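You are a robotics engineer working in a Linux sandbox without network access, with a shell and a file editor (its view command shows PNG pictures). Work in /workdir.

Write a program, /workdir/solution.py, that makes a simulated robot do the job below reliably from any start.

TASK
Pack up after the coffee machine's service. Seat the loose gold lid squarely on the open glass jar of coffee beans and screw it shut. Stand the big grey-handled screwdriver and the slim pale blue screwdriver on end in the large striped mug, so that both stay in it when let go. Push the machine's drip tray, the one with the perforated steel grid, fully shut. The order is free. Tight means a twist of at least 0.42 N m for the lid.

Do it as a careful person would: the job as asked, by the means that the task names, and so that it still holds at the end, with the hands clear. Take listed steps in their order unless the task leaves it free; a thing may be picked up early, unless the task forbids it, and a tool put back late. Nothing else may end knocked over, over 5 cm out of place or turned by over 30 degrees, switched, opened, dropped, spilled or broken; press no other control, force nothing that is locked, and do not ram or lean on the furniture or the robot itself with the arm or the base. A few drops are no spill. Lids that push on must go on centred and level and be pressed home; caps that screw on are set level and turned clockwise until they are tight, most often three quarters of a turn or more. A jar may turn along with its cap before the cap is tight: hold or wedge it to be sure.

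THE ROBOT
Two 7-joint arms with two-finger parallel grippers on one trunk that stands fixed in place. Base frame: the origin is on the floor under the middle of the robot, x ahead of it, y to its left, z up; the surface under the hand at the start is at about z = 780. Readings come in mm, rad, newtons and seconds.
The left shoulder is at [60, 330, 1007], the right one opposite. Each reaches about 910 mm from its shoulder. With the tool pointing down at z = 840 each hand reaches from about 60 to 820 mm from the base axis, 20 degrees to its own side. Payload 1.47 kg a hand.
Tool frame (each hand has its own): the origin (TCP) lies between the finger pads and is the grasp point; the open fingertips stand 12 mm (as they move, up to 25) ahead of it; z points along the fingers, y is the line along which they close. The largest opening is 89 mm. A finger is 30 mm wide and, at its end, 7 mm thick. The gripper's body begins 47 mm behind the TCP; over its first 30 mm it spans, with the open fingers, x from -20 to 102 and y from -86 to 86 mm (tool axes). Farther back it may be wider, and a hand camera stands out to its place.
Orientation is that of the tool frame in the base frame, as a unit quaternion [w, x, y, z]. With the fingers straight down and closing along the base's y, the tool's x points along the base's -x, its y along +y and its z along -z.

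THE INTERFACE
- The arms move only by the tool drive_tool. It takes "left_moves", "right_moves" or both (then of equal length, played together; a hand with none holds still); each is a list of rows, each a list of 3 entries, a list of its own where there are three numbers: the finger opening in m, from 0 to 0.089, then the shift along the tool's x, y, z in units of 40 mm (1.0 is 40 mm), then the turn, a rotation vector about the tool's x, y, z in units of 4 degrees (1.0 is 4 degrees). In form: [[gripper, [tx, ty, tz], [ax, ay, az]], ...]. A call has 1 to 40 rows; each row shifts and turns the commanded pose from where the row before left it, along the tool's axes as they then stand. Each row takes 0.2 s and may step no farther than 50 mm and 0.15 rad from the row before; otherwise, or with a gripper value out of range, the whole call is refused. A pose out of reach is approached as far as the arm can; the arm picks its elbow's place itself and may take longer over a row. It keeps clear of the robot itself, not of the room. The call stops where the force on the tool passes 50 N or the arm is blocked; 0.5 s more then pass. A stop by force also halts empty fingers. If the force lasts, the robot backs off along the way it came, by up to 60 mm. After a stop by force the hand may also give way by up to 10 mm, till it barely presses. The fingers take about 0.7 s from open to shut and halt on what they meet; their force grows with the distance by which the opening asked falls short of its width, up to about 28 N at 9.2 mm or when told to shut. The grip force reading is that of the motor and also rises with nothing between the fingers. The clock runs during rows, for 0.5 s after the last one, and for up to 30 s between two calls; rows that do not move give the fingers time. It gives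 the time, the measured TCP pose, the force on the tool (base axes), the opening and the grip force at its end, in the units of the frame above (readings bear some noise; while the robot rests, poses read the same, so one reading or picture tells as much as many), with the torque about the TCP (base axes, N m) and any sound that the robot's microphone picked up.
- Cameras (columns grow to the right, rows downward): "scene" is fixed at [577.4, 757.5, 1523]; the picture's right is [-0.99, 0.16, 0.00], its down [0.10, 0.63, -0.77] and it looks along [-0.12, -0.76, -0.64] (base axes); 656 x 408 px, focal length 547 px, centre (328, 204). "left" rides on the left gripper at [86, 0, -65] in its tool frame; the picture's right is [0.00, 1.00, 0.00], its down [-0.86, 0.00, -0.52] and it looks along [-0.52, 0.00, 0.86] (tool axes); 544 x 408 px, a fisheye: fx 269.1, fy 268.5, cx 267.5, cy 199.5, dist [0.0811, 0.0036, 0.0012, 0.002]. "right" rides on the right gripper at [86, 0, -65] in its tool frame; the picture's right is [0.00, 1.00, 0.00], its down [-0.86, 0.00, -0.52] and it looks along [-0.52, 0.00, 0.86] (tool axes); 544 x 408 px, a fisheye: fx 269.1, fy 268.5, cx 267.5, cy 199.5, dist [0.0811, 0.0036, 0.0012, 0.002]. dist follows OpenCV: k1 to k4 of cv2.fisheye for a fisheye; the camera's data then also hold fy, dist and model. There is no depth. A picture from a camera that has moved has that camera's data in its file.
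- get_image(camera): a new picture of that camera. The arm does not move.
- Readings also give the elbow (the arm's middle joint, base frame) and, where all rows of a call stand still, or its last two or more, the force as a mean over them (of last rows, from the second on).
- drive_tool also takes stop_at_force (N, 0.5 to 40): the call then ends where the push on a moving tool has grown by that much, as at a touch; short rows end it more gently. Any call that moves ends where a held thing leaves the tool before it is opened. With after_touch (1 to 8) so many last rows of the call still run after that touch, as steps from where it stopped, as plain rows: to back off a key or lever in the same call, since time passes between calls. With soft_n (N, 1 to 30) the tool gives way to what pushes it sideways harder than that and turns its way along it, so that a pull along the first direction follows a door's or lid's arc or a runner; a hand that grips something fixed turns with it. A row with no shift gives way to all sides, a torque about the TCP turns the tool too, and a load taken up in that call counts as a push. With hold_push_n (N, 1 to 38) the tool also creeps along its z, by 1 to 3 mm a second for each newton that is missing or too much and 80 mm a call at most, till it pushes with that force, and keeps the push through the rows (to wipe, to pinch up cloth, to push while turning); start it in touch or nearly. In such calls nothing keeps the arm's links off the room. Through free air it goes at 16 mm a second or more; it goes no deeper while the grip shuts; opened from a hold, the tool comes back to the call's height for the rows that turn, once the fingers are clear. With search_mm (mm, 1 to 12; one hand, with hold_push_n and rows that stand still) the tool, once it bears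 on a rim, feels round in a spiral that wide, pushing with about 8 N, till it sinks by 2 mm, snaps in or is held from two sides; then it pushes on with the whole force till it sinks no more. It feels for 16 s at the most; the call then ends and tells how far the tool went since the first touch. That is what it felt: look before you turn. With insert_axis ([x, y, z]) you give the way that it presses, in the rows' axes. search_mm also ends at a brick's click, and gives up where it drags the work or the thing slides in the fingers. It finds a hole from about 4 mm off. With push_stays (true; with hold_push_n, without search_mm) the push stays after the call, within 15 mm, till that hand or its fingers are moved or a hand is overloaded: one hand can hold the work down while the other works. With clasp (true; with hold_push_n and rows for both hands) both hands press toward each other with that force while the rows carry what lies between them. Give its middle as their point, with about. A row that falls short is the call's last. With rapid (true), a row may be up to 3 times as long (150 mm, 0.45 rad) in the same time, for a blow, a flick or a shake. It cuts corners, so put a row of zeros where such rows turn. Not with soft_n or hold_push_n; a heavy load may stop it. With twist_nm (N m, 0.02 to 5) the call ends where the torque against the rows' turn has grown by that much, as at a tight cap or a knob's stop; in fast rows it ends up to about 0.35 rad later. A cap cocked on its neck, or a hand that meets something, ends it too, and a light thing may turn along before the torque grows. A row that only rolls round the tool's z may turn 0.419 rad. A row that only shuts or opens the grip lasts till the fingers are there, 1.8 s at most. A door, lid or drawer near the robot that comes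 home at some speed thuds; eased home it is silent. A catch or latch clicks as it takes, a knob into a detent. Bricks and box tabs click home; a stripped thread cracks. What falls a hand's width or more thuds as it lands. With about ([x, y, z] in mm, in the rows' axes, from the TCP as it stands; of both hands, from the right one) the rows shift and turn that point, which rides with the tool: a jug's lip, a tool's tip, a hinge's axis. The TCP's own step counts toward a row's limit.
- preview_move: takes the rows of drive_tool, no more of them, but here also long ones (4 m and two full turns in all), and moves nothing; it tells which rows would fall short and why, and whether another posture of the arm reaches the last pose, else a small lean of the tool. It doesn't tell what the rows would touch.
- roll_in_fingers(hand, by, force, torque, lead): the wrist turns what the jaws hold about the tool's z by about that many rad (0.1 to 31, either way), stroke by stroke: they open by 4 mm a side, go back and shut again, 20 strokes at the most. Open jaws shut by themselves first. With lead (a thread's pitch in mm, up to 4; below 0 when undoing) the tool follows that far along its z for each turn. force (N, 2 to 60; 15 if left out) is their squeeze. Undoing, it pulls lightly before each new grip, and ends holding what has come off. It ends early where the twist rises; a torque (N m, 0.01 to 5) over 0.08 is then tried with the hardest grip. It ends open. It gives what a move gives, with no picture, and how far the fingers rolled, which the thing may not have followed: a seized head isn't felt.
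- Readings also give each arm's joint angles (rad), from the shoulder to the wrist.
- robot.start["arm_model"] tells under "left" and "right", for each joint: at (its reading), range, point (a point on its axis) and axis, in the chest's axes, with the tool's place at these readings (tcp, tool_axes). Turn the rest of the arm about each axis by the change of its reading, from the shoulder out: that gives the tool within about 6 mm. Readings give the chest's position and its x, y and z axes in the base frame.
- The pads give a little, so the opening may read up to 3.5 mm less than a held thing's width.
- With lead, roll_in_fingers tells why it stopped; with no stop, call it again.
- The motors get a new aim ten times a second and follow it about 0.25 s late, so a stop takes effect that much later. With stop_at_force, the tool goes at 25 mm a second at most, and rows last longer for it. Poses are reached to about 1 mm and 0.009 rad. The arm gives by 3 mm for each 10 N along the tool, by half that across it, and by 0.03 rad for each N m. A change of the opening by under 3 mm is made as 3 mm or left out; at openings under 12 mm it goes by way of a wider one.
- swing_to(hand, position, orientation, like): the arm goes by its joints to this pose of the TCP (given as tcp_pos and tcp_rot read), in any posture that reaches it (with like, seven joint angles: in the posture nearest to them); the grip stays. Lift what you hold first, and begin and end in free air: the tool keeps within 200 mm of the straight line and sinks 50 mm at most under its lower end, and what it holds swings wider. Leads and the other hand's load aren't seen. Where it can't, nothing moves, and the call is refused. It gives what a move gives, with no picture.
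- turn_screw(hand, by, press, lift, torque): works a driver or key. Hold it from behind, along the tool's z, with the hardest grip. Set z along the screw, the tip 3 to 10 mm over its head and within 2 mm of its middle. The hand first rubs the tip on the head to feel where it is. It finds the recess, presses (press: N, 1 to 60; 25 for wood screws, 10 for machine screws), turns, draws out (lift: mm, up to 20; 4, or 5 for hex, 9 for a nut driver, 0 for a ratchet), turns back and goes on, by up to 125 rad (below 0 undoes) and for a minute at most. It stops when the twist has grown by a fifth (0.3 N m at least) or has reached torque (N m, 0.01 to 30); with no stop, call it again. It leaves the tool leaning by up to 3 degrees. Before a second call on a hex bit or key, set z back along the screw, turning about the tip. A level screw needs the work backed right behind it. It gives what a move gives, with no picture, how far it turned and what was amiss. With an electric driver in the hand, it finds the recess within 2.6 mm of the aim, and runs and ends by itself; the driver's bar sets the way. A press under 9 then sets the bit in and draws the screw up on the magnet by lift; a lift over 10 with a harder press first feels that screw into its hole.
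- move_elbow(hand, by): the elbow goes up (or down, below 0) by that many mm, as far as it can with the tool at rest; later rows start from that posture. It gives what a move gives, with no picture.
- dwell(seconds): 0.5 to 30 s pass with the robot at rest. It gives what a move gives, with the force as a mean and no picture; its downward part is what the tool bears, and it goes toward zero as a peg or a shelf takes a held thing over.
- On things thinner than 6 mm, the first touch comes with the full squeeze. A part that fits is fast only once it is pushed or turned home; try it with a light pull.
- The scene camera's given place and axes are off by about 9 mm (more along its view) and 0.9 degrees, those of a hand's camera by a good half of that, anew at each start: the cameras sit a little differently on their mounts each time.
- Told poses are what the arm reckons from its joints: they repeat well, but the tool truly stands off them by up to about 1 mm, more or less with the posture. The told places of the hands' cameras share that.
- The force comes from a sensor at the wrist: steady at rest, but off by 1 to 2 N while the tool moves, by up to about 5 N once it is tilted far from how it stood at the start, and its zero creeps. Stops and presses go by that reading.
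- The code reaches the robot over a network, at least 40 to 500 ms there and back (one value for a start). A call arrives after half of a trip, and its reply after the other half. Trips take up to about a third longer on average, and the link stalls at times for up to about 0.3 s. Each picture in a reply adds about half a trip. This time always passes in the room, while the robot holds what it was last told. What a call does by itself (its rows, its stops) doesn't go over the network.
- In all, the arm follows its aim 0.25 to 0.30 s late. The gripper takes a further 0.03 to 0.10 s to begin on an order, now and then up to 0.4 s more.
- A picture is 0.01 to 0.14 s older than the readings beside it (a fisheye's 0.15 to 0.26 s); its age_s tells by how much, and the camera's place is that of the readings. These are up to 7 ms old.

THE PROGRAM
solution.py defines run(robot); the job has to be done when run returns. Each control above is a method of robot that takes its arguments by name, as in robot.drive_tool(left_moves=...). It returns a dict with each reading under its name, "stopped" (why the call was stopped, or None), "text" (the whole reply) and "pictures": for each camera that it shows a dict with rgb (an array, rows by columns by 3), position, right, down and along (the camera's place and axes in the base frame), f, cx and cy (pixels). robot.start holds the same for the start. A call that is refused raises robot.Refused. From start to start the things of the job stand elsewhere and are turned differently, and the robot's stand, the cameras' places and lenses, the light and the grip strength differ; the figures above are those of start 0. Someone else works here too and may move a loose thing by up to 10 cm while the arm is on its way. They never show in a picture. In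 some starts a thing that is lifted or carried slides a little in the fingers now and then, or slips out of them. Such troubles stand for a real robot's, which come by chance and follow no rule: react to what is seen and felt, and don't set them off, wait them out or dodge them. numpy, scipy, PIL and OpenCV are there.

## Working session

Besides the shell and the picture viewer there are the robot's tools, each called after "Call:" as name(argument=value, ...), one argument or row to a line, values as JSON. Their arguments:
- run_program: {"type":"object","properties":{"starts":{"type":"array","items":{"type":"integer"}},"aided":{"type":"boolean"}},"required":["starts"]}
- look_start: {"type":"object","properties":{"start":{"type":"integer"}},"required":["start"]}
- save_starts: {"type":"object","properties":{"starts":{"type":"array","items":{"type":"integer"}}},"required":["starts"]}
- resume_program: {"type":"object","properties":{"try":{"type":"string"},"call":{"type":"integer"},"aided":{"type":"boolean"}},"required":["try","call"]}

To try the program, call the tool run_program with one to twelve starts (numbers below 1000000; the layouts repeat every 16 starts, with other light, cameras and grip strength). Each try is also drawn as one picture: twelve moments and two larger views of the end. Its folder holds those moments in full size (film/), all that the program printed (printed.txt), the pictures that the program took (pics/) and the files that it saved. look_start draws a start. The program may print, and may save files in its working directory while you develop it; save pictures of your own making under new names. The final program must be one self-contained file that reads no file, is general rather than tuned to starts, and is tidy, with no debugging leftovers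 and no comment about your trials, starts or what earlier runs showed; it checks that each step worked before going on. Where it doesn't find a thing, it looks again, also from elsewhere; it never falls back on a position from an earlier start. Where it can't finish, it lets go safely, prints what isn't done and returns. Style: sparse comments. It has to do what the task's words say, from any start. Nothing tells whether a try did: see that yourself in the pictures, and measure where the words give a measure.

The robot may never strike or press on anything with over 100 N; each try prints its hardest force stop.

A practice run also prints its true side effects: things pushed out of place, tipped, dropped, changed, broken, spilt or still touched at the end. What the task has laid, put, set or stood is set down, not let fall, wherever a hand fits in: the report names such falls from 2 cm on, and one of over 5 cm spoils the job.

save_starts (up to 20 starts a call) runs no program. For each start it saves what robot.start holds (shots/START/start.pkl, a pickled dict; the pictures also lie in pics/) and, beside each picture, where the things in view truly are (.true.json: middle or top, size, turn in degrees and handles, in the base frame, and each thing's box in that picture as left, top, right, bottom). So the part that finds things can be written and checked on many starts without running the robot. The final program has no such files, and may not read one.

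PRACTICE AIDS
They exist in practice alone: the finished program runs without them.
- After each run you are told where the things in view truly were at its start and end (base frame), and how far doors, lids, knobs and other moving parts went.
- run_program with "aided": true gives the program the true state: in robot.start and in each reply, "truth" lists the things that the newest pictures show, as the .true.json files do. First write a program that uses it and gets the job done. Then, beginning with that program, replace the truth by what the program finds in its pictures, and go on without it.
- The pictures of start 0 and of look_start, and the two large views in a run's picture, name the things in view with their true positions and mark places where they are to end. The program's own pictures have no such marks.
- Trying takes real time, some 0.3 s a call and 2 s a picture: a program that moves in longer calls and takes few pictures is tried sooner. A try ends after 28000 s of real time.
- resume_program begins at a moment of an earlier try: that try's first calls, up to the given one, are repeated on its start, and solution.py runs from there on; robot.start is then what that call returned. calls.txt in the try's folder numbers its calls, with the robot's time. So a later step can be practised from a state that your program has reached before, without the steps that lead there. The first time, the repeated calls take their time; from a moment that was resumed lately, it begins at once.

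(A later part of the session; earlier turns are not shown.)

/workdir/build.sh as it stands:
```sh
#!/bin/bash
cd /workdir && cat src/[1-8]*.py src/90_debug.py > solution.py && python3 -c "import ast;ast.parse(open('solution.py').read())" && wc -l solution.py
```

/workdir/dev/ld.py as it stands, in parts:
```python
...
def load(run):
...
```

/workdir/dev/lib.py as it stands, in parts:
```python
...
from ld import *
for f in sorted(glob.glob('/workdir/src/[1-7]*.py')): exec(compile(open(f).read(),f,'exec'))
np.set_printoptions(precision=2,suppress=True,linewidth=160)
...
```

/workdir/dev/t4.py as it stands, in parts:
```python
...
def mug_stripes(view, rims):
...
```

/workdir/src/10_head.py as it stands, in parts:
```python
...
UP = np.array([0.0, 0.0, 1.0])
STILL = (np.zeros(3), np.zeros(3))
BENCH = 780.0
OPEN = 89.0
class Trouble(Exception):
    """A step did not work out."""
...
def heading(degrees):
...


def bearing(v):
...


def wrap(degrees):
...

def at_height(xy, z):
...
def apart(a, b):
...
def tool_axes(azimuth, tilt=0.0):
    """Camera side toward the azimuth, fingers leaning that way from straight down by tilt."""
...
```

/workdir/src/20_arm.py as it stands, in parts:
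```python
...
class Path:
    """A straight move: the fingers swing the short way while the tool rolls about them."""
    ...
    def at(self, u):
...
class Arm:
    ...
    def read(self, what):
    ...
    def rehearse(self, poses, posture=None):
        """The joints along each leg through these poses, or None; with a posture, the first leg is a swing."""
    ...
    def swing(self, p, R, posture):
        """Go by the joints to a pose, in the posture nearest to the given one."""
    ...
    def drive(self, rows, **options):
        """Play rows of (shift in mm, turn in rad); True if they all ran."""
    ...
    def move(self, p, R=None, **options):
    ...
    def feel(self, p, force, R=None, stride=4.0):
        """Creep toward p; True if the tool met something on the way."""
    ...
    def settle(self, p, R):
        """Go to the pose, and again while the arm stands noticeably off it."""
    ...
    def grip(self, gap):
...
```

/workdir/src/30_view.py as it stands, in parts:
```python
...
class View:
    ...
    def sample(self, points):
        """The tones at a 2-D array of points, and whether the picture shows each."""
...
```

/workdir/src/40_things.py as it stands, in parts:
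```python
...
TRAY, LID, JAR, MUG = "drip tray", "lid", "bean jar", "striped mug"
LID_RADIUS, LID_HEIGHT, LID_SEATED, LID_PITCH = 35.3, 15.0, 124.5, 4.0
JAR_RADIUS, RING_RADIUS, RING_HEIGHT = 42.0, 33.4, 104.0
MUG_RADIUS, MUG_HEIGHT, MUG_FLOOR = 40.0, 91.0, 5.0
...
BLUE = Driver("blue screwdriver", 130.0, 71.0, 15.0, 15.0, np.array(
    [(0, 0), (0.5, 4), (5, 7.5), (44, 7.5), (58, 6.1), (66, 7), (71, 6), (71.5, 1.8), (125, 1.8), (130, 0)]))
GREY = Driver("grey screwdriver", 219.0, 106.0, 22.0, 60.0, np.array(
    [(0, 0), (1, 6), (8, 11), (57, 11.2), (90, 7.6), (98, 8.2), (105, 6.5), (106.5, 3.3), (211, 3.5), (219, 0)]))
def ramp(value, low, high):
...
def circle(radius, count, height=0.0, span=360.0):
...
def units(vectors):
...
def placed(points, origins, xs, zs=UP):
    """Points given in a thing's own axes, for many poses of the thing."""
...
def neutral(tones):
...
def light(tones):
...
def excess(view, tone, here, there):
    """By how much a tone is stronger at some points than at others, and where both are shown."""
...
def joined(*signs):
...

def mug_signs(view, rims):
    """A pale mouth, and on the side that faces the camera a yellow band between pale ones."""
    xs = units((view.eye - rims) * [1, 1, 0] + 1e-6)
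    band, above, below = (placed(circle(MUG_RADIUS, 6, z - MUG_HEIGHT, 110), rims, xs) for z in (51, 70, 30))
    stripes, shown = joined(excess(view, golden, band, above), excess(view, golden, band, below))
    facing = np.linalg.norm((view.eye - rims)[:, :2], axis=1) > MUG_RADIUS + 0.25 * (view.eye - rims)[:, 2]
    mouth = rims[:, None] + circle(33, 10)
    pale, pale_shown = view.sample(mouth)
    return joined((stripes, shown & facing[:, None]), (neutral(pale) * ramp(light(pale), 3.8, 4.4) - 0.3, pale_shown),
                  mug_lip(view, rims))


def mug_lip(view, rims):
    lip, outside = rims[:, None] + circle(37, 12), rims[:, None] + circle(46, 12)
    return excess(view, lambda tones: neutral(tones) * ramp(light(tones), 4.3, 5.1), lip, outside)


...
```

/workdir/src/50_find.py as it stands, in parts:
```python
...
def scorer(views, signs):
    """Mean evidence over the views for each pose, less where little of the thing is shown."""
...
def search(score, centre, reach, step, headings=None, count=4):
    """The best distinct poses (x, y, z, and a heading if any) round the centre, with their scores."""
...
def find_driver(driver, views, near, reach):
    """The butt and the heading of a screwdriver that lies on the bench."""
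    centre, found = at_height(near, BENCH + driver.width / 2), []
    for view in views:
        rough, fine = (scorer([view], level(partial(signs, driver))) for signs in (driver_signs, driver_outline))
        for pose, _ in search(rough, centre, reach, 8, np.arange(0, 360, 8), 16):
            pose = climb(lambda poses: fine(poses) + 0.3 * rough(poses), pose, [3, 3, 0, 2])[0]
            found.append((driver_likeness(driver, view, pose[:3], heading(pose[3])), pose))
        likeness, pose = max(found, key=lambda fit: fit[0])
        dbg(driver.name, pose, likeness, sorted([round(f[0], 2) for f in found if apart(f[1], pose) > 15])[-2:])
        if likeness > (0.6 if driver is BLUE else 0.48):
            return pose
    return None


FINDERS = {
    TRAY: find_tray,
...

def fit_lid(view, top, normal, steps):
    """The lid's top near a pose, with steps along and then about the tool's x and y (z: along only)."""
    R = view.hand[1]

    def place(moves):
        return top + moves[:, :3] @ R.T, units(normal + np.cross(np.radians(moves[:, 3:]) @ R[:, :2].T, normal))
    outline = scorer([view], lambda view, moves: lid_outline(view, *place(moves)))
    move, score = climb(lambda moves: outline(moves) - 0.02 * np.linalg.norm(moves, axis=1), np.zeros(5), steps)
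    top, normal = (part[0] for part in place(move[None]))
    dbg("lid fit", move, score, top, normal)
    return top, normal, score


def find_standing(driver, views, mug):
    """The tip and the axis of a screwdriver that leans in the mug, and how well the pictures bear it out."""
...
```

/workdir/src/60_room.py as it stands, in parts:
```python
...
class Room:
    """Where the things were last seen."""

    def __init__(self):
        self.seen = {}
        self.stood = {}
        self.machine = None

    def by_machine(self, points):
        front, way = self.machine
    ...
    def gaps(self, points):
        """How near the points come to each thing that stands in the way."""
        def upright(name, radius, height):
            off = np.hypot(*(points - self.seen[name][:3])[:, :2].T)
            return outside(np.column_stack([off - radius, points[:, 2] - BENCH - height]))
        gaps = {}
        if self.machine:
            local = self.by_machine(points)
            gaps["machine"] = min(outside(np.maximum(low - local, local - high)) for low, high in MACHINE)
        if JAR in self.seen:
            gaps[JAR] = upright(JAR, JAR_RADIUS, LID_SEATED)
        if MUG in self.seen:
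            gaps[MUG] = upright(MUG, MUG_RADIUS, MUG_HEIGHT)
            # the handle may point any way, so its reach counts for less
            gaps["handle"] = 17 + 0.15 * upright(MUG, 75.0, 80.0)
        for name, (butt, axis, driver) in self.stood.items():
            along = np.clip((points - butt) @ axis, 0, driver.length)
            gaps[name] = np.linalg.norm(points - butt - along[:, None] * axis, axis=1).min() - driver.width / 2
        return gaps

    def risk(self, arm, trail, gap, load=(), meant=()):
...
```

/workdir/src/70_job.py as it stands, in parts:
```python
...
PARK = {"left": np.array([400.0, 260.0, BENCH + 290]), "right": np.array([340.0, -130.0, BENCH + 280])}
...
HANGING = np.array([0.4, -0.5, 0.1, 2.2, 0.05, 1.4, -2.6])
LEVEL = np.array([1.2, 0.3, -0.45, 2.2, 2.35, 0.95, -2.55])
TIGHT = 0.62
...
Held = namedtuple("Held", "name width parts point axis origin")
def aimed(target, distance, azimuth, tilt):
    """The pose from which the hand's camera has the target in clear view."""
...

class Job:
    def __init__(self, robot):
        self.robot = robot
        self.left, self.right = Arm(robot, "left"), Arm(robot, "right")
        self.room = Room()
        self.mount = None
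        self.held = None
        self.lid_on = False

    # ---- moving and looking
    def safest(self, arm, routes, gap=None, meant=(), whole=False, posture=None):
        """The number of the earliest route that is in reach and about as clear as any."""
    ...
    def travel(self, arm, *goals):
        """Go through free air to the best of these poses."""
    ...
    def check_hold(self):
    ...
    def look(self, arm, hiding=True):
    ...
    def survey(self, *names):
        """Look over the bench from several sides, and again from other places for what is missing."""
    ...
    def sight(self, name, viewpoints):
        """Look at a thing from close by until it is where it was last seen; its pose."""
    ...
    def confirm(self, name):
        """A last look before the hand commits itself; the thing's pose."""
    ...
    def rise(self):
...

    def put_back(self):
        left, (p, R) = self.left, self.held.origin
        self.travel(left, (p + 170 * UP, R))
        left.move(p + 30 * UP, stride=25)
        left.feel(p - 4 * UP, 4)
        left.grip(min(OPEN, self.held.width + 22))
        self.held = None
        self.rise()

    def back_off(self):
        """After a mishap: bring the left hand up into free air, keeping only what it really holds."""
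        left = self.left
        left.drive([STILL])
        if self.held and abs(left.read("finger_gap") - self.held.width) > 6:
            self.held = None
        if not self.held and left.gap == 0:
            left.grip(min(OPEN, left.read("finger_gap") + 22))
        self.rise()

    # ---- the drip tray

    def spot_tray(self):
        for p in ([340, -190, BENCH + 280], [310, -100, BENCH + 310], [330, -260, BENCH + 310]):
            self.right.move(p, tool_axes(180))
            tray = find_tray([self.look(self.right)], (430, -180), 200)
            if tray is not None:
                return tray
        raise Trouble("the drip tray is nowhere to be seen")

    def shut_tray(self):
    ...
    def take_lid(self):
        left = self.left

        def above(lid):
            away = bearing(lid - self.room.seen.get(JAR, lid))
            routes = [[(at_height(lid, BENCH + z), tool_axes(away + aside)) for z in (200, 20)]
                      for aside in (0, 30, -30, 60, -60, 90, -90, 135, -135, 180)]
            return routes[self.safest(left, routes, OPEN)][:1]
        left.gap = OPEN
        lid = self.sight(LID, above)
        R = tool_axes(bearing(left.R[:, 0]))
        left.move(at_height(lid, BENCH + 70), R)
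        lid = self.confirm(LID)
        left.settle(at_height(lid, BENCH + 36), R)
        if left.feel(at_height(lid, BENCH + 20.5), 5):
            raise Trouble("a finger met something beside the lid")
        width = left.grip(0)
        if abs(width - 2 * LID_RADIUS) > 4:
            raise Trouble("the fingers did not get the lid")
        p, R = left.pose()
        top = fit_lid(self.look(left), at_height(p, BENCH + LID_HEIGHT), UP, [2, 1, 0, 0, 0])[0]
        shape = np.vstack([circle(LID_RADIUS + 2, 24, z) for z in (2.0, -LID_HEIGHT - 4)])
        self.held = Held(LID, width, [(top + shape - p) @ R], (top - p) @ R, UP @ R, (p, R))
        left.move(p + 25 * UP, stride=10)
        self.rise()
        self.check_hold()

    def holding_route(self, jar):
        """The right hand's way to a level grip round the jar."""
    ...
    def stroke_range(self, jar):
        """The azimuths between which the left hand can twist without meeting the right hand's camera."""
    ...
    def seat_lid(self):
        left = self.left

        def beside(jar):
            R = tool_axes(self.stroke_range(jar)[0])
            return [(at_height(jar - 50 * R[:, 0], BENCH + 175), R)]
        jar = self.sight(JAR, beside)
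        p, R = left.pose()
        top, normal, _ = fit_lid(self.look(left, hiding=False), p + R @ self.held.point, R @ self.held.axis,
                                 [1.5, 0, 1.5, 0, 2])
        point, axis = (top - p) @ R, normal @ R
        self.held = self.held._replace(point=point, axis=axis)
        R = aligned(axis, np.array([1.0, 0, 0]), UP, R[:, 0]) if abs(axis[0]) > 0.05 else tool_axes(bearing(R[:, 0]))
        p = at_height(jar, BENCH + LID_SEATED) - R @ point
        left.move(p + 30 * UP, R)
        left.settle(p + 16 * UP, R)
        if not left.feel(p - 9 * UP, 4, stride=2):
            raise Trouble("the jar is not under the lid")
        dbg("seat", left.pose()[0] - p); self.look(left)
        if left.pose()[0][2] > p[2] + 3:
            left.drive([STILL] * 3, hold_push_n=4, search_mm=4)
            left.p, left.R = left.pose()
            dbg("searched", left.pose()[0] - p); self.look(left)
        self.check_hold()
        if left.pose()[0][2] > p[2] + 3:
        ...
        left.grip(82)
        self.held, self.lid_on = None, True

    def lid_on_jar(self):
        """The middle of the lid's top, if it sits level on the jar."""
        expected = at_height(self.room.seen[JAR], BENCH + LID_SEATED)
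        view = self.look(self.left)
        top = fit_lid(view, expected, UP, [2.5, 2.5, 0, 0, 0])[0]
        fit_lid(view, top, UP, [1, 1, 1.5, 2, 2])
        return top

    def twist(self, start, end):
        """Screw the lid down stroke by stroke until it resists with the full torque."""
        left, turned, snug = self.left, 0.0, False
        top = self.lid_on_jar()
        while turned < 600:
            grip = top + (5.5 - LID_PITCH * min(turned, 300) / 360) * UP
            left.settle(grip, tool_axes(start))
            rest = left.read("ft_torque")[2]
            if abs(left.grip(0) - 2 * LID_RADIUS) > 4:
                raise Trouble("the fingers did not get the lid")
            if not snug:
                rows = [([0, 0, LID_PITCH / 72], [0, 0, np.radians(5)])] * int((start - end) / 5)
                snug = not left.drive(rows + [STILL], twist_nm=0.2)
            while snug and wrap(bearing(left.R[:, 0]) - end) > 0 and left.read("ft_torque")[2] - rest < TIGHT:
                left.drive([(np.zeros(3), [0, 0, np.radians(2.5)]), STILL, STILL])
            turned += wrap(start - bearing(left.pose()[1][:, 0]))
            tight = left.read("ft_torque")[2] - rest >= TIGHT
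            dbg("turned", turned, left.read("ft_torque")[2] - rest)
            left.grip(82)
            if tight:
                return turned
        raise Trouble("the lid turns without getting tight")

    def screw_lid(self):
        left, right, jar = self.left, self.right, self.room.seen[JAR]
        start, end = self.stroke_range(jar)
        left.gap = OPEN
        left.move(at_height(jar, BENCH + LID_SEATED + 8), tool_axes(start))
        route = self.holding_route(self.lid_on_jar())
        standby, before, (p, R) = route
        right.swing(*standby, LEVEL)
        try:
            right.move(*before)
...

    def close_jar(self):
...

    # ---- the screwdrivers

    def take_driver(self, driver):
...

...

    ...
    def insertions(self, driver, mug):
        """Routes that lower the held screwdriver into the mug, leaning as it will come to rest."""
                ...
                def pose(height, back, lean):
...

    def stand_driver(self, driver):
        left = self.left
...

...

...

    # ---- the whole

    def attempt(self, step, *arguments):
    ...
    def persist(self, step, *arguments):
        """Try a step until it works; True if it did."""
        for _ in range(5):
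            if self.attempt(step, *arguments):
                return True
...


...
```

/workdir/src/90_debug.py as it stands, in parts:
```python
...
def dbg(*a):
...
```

```bash
cd /workdir && python3 - <<'EOF'
def sub(f,a,b):
    s=open(f).read(); assert s.count(a)==1,(f,a,s.count(a)); open(f,'w').write(s.replace(a,b))
def between(f,a,b,new):
    s=open(f).read(); i=s.index(a); j=s.index(b,i); open(f,'w').write(s[:i]+new+s[j:])
T,F,J='src/40_things.py','src/50_find.py','src/70_job.py'
between(T,'def mug_signs','def mug_lip','''def mug_stripes(view, rims, yellow=(46, 56, 83), pale=(35, 66, 74), count=8):
    """Yellow and pale bands at their heights, on the side that faces the camera."""
    xs = units((view.eye - rims) * [1, 1, 0] + 1e-6)
    bands = (np.vstack([circle(MUG_RADIUS, count, z - MUG_HEIGHT, 110) for z in heights]) for heights in (yellow, pale))
    contrast, shown = excess(view, golden, *(placed(band, rims, xs) for band in bands))
    facing = np.linalg.norm((view.eye - rims)[:, :2], axis=1) > MUG_RADIUS + 0.25 * (view.eye - rims)[:, 2]
    return contrast, shown & facing[:, None]


def mug_signs(view, rims):
    mouth, shown = view.sample(rims[:, None] + circle(33, 10))
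    pale = neutral(mouth) * ramp(light(mouth), 3.8, 4.4) - 0.3
    return joined(mug_stripes(view, rims, (51, 51), (70, 30), 6), (pale, shown), mug_lip(view, rims))


''')
sub(F,'(0.6 if driver is BLUE else 0.48)','(0.6 if driver is BLUE else 0.45)')
sub(F,'''def fit_lid(''','''def mug_in_place(view, mug):
    """Whether a close look at the mug's side finds it where it is expected."""
    found, score = search(scorer([view], mug_stripes), mug, 60, 6)[0]
    dbg("stripes", found - mug, score)
    return score > 0.7 and apart(found, mug) < 20


def fit_lid(''')
sub(J,'''        self.lid_on = False
''','''        self.lid_turned = None
        self.lid_askew = False
''')
between(J,'    def put_back','    # ---- the drip tray','''    def put_back(self):
        left, (p, R) = self.left, self.held.origin
        self.travel(left, (p + 170 * UP, R))
        left.move(p + 45 * UP, stride=25)
        left.feel(p - 10 * UP, 4)
        left.grip(min(OPEN, self.held.width + 22))
        self.held = None
        self.rise()

    def back_off(self):
        """After a mishap: bring the left hand up into free air, keeping only what it holds properly."""
        left = self.left
        left.drive([STILL] * 2)
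        gap = left.read("finger_gap")
        if self.held and gap < 2:
            self.held = None
        if not self.held and left.gap == 0:
            left.grip(min(OPEN, gap + 22))
        self.rise()
        if self.held and abs(gap - self.held.width) > 6:
            self.held = self.held._replace(width=gap)
            self.put_back()

    def holding(self, name):
        if self.held and self.held.name != name:
            self.put_back()
        return self.held is not None

''')
sub(J,'''        R = tool_axes(bearing(left.R[:, 0]))
        left.move(at_height(lid, BENCH + 70), R)
        lid = self.confirm(LID)
        left.settle(at_height(lid, BENCH + 36), R)
        if left.feel(at_height(lid, BENCH + 20.5), 5):
            raise''','''        left.move(lid + 55 * UP, tool_axes(bearing(left.R[:, 0])))
        self.lift_lid(self.confirm(LID))

    def lift_lid(self, lid):
        left = self.left
        left.settle(lid + 21 * UP, tool_axes(bearing(left.R[:, 0])))
        if left.feel(lid + 5.5 * UP, 5):
            raise''')
sub(J,'fit_lid(self.look(left), at_height(p, BENCH + LID_HEIGHT), UP,','fit_lid(self.look(left), at_height(p, lid[2]), UP,')
sub(J,'''        self.held = Held(LID, width, [(top + shape - p) @ R], (top - p) @ R, UP @ R, (p, R))
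''','''        self.held = Held(LID, width, [(top + shape - p) @ R], (top - p) @ R, UP @ R, (p, R))
        self.lid_turned = None
''')
sub(J,'''        self.held, self.lid_on = None, True
''','''        self.held, self.lid_turned, self.lid_askew = None, 0.0, False
''')
between(J,'    def lid_on_jar','    # ---- the screwdrivers','''    def lid_on_jar(self):
        """The middle of the lid's top, which has to sit level and low on the jar."""
        expected = at_height(self.room.seen[JAR], BENCH + LID_SEATED)
        view = self.look(self.left)
        top = fit_lid(view, expected, UP, [2.5, 2.5, 0, 0, 0])[0]
        fine, normal, score = fit_lid(view, top, UP, [1, 1, 1.5, 2, 2])
        if score < 0.45 or fine[2] > top[2] + 4 or normal[2] < np.cos(np.radians(5)):
            self.lid_askew = self.lid_turned == 0
            raise Trouble("the lid does not sit squarely on the jar")
        return top

    def revisit_lid(self):
        """After a setback: find the lid on the jar again, and lift it off if it sat askew."""
        left, jar = self.left, self.room.seen[JAR]
        left.gap = OPEN
        self.travel(left, (at_height(jar, BENCH + 250), tool_axes(self.stroke_range(jar)[0])))
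        top = find_seated_lid([self.look(left)], jar, 130)
        if top is None:
            self.lid_turned = None
            return
        self.room.seen[JAR] = at_height(top, jar[2])
        left.move(top + 45 * UP)
        if self.lid_askew:
            self.lift_lid(top)

    def clasp_lid(self, top, azimuth):
        """Grip the lid on the jar; the twist that the wrist reads without load."""
        left = self.left
        left.settle(top + (5.5 - LID_PITCH * min(self.lid_turned, 300) / 360) * UP, tool_axes(azimuth))
        rest = left.read("ft_torque")[2]
        if abs(left.grip(0) - 2 * LID_RADIUS) > 4:
            raise Trouble("the fingers did not get the lid")
        return rest

    def twist(self, top, start, end):
        """Screw the lid down stroke by stroke until it resists with the full torque."""
        left, snug = self.left, False
        for _ in range(10):
            rest = self.clasp_lid(top, start)
            if not snug:
                snug = not left.drive(thread(start - end), twist_nm=0.2)
            while snug and wrap(bearing(left.R[:, 0]) - end) > 0 and left.read("ft_torque")[2] - rest < TIGHT:
                left.drive([(np.zeros(3), [0, 0, np.radians(2.5)]), STILL, STILL])
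            self.lid_turned += wrap(start - bearing(left.pose()[1][:, 0]))
            tight = left.read("ft_torque")[2] - rest >= TIGHT
            dbg("turned", self.lid_turned, left.read("ft_torque")[2] - rest)
            left.grip(82)
            if tight:
                return
        raise Trouble("the lid turns without getting tight")

    def untwist(self, top, start, end):
        while self.lid_turned > -30:
            self.clasp_lid(top, end)
            self.left.drive(thread(end - start))
            self.left.grip(82)
            self.lid_turned -= start - end
        self.lid_turned, self.lid_askew = 0.0, True

    def screw_lid(self):
        left, right, jar = self.left, self.right, self.room.seen[JAR]
        start, end = self.stroke_range(jar)
        left.gap = OPEN
        left.move(at_height(jar, BENCH + LID_SEATED + 8), tool_axes(start))
        standby, before, (p, R) = self.holding_route(self.lid_on_jar())
        right.swing(*standby, LEVEL)
        try:
            right.move(*before)
            right.settle(p - 50 * R[:, 2], R)
            if right.feel(p, 5) or abs(right.grip(0) - 2 * JAR_RADIUS) > 6:
                raise Trouble("the right hand did not get round the jar")
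            top = self.lid_on_jar()
            self.twist(top, start, end)
            if self.lid_turned < 150:
                self.untwist(top, start, end)
                raise Trouble("the lid jammed before it was down")
        finally:
            left.grip(OPEN)
            right.grip(OPEN)
            right.move(*before, stride=15)
            right.move(*standby)
            right.swing(PARK["right"], tool_axes(180), HANGING)
        self.rise()

    def close_jar(self):
        if self.lid_turned is not None:
            self.revisit_lid()
        if self.lid_turned is None:
            if not self.holding(LID):
                self.take_lid()
            self.seat_lid()
        self.screw_lid()

''')
sub(J,'''class Job:''','''def thread(degrees):
    """Rows that turn the lid clockwise by so much and follow its thread."""
    step = np.copysign(5.0, degrees)
    return [([0, 0, LID_PITCH * step / 360], [0, 0, np.radians(step)])] * int(degrees / step) + [STILL]


class Job:''')
sub(F,'''FINDERS = {''','''find_seated_lid = partial(find_round, lid_signs, lid_outline, LID_SEATED, 6, 0.55)
FINDERS = {''')
between(J,'    def stand_driver','    # ---- the whole','''    def lower_driver(self, driver, mouth, low):
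        """Down through the mug's mouth, over into the lean, and on until the tip bears on the floor."""
        left = self.left

        def tip_height():
            p, R = left.pose()
            return (p + R @ (self.held.point + driver.length * self.held.axis))[2] - BENCH
        if left.feel(mouth[0], 3, mouth[1]):
            raise Trouble(f"the {driver.name} met the mug's rim")
        if left.feel(low[0], 4, low[1]):
            self.check_hold()
            ease = Path(left.p, left.R, *mouth)
            left.move(*ease.at(0.25))
        touched = left.feel(left.p - (tip_height() + 15) * UP, 3, stride=2)
        dbg("floor", tip_height() - MUG_FLOOR)
        self.check_hold()
        if not touched or tip_height() > MUG_FLOOR + 22:
            raise Trouble(f"the {driver.name} did not get down to the mug's floor")

    def stand_driver(self, driver):
        left = self.left
        if not self.holding(driver.name):
            self.take_driver(driver)

        def beside(mug):
            return [aimed(mug + aside * heading(azimuth + 90), distance, azimuth, -15)
                    for distance in (300, 340) for azimuth in (130, 100, 160, 70) for aside in (-85, 85)]
        mug = self.sight(MUG, beside)
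        routes = self.insertions(driver, mug)
        meant = (MUG, "handle", *self.room.stood)
        for _ in range(2):
            hover, mouth, low, floor = routes[self.safest(left, routes, driver.width + 20, meant)]
            self.travel(left, hover)
            if left.rehearse([mouth, low, floor]):
                break
        self.look(left)
        try:
            self.lower_driver(driver, mouth, low)
            if not mug_in_place(self.look(left), mug):
                raise Trouble("the mug is no longer where it was")
        except Trouble:
            if left.read("finger_gap") > 2:
                left.feel(mouth[0], 8, mouth[1])
            left.move(*hover, stride=15)
            raise
        left.grip(driver.width + 20)
        self.held = None
        del self.room.seen[driver.name]
        left.move(left.p - 50 * left.R[:, 2], stride=12)
        left.move(left.p + 70 * UP)
        self.inspect_mug(driver)

    def inspect_mug(self, newest):
        """Note which screwdrivers stand in the mug, and how."""
        left, views = self.left, []
        drivers = [driver for driver in (BLUE, GREY) if driver is newest or driver.name in self.room.stood]
        left.gap = OPEN
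        for azimuths in ((130, 60), (95, 165)):
            for azimuth in azimuths:
                self.travel(left, *[aimed(self.room.seen[MUG] + 30 * UP, distance, azimuth + aside, tilt)
                                    for distance in (260, 300) for aside in (0, 30) for tilt in (5, -10)])
                views.append(self.look(left))
            mug = FINDERS[MUG](views, self.room.seen[MUG], 130)
            if mug is not None:
                self.room.seen[MUG] = mug
            fits = [find_standing(driver, views, self.room.seen[MUG]) for driver in drivers]
            if all(score > 0.55 for _, _, score in fits):
                break
        for driver, (butt, axis, score) in zip(drivers, fits):
            self.room.stood[driver.name] = butt, axis, driver

''')
between(J,'        for _ in range(5):\n            if self.attempt','\n\ndef run','''        for failures in range(1, 7):
            if self.attempt(step, *arguments):
                return True
            self.attempt(self.back_off)
            if self.held and failures % 2 == 0:
                self.attempt(self.put_back)
        return False
''')
EOF
./build.sh && sed -n '/^def run/,$p' src/70_job.py
```

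```text
1407 solution.py
def run(robot):
    job = Job(robot)
    undone = []
    if not job.persist(job.shut_tray):
        undone.append("the drip tray is not shut")
    job.persist(job.survey, LID, JAR, MUG, BLUE.name, GREY.name)
    if not job.persist(job.close_jar):
        undone.append("the jar is not screwed shut")
    for driver in (BLUE, GREY):
        if not job.persist(job.stand_driver, driver):
            undone.append(f"the {driver.name} is not in the mug")
    print("not done: " + "; ".join(undone) if undone else "all done")
```

```bash
cd /workdir && cat > dev/ed.py <<'EOF'
def sub(f,a,b):
    s=open(f).read(); assert s.count(a)==1,(f,a,s.count(a)); open(f,'w').write(s.replace(a,b))
def between(f,a,b,new):
    s=open(f).read(); i=s.index(a); j=s.index(b,i) if b else len(s); open(f,'w').write(s[:i]+new+s[j:])
H,A,V,T,F,R,J,D=['/workdir/src/'+n+'.py' for n in ('10_head','20_arm','30_view','40_things','50_find','60_room','70_job','90_debug')]
EOF
cd dev && python3 - <<'EOF'
from ed import *
sub(J,'''        if self.lid_askew:
            self.lift_lid(top)
''','''        if self.lid_askew:
            self.lift_lid(top)
            self.held = self.held._replace(origin=(self.room.seen[LID] + 5.5 * UP, self.held.origin[1]))
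''')
sub(J,'''        for driver, (butt, axis, score) in zip(drivers, fits):
            self.room.stood[driver.name] = butt, axis, driver
''','''        for driver, (butt, axis, _) in zip(drivers, fits):
            self.room.stood[driver.name] = butt - self.room.seen[MUG], axis, driver
        self.doubtful = [driver.name for driver, (_, _, score) in zip(drivers, fits) if score < 0.42]
        if self.doubtful:
            self.survey(*self.doubtful)
        for name in self.doubtful:
            if name in self.room.seen:
                del self.room.stood[name]
''')
sub(J,'''        self.inspect_mug(driver)
''','''        self.inspect_mug(driver)
        if driver.name not in self.room.stood:
            raise Trouble(f"the {driver.name} did not stay in the mug")
''')
sub(J,'''        left = self.left
        if not self.holding(driver.name):
            self.take_driver(driver)
''','''        left = self.left
        if driver.name in self.room.stood:
            return
        if not self.holding(driver.name):
            self.take_driver(driver)
''')
sub(J,'''        self.lid_askew = False

''','''        self.lid_askew = False
        self.doubtful = []

''')
sub(J,'''        del self.room.seen[driver.name]
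        left.move(left.p - 50''','''        del self.room.seen[driver.name]
        p, R = left.pose()
        self.room.stood[driver.name] = p + R @ held.point - mug, R @ held.axis, driver
        left.move(left.p - 50''')
sub(J,'''        left.grip(driver.width + 20)
        self.held = None
''','''        left.grip(driver.width + 20)
        held, self.held = self.held, None
''')
sub(J,'self.inspect_mug(driver)','self.inspect_mug()')
sub(J,'def inspect_mug(self, newest)','def inspect_mug(self)')
sub(J,'drivers = [driver for driver in (BLUE, GREY) if driver is newest or driver.name in self.room.stood]','drivers = [driver for _, _, driver in self.room.stood.values()]')
between(J,'    for driver in (BLUE, GREY):\n        if not job.persist',None,'''    for driver in (BLUE, GREY):
        job.persist(job.stand_driver, driver)
    if BLUE.name in job.doubtful:
        job.persist(job.stand_driver, BLUE)
    for driver in (BLUE, GREY):
        if driver.name not in job.room.stood or driver.name in job.doubtful:
            undone.append(f"the {driver.name} was not seen standing in the mug")
    print("not done: " + "; ".join(undone) if undone else "all done")


''')
sub(R,'''        for name, (butt, axis, driver) in self.stood.items():
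            along = np.clip((points - butt) @ axis, 0, driver.length)
            gaps[name] = np.linalg.norm(points - butt - along[:, None] * axis, axis=1).min() - driver.width / 2
''','''            for name, (butt, axis, driver) in self.stood.items():
                off = points - self.seen[MUG] - butt
                along = np.clip(off @ axis, 0, driver.length)
                gaps[name] = np.linalg.norm(off - along[:, None] * axis, axis=1).min() - driver.width / 2
''')
sub(R,'"""Where the things were last seen."""','"""Where the things were last seen; stood has each screwdriver\'s butt, from the mug, and its axis."""')
EOF
cd .. && ./build.sh
```

```text
1428 solution.py
```

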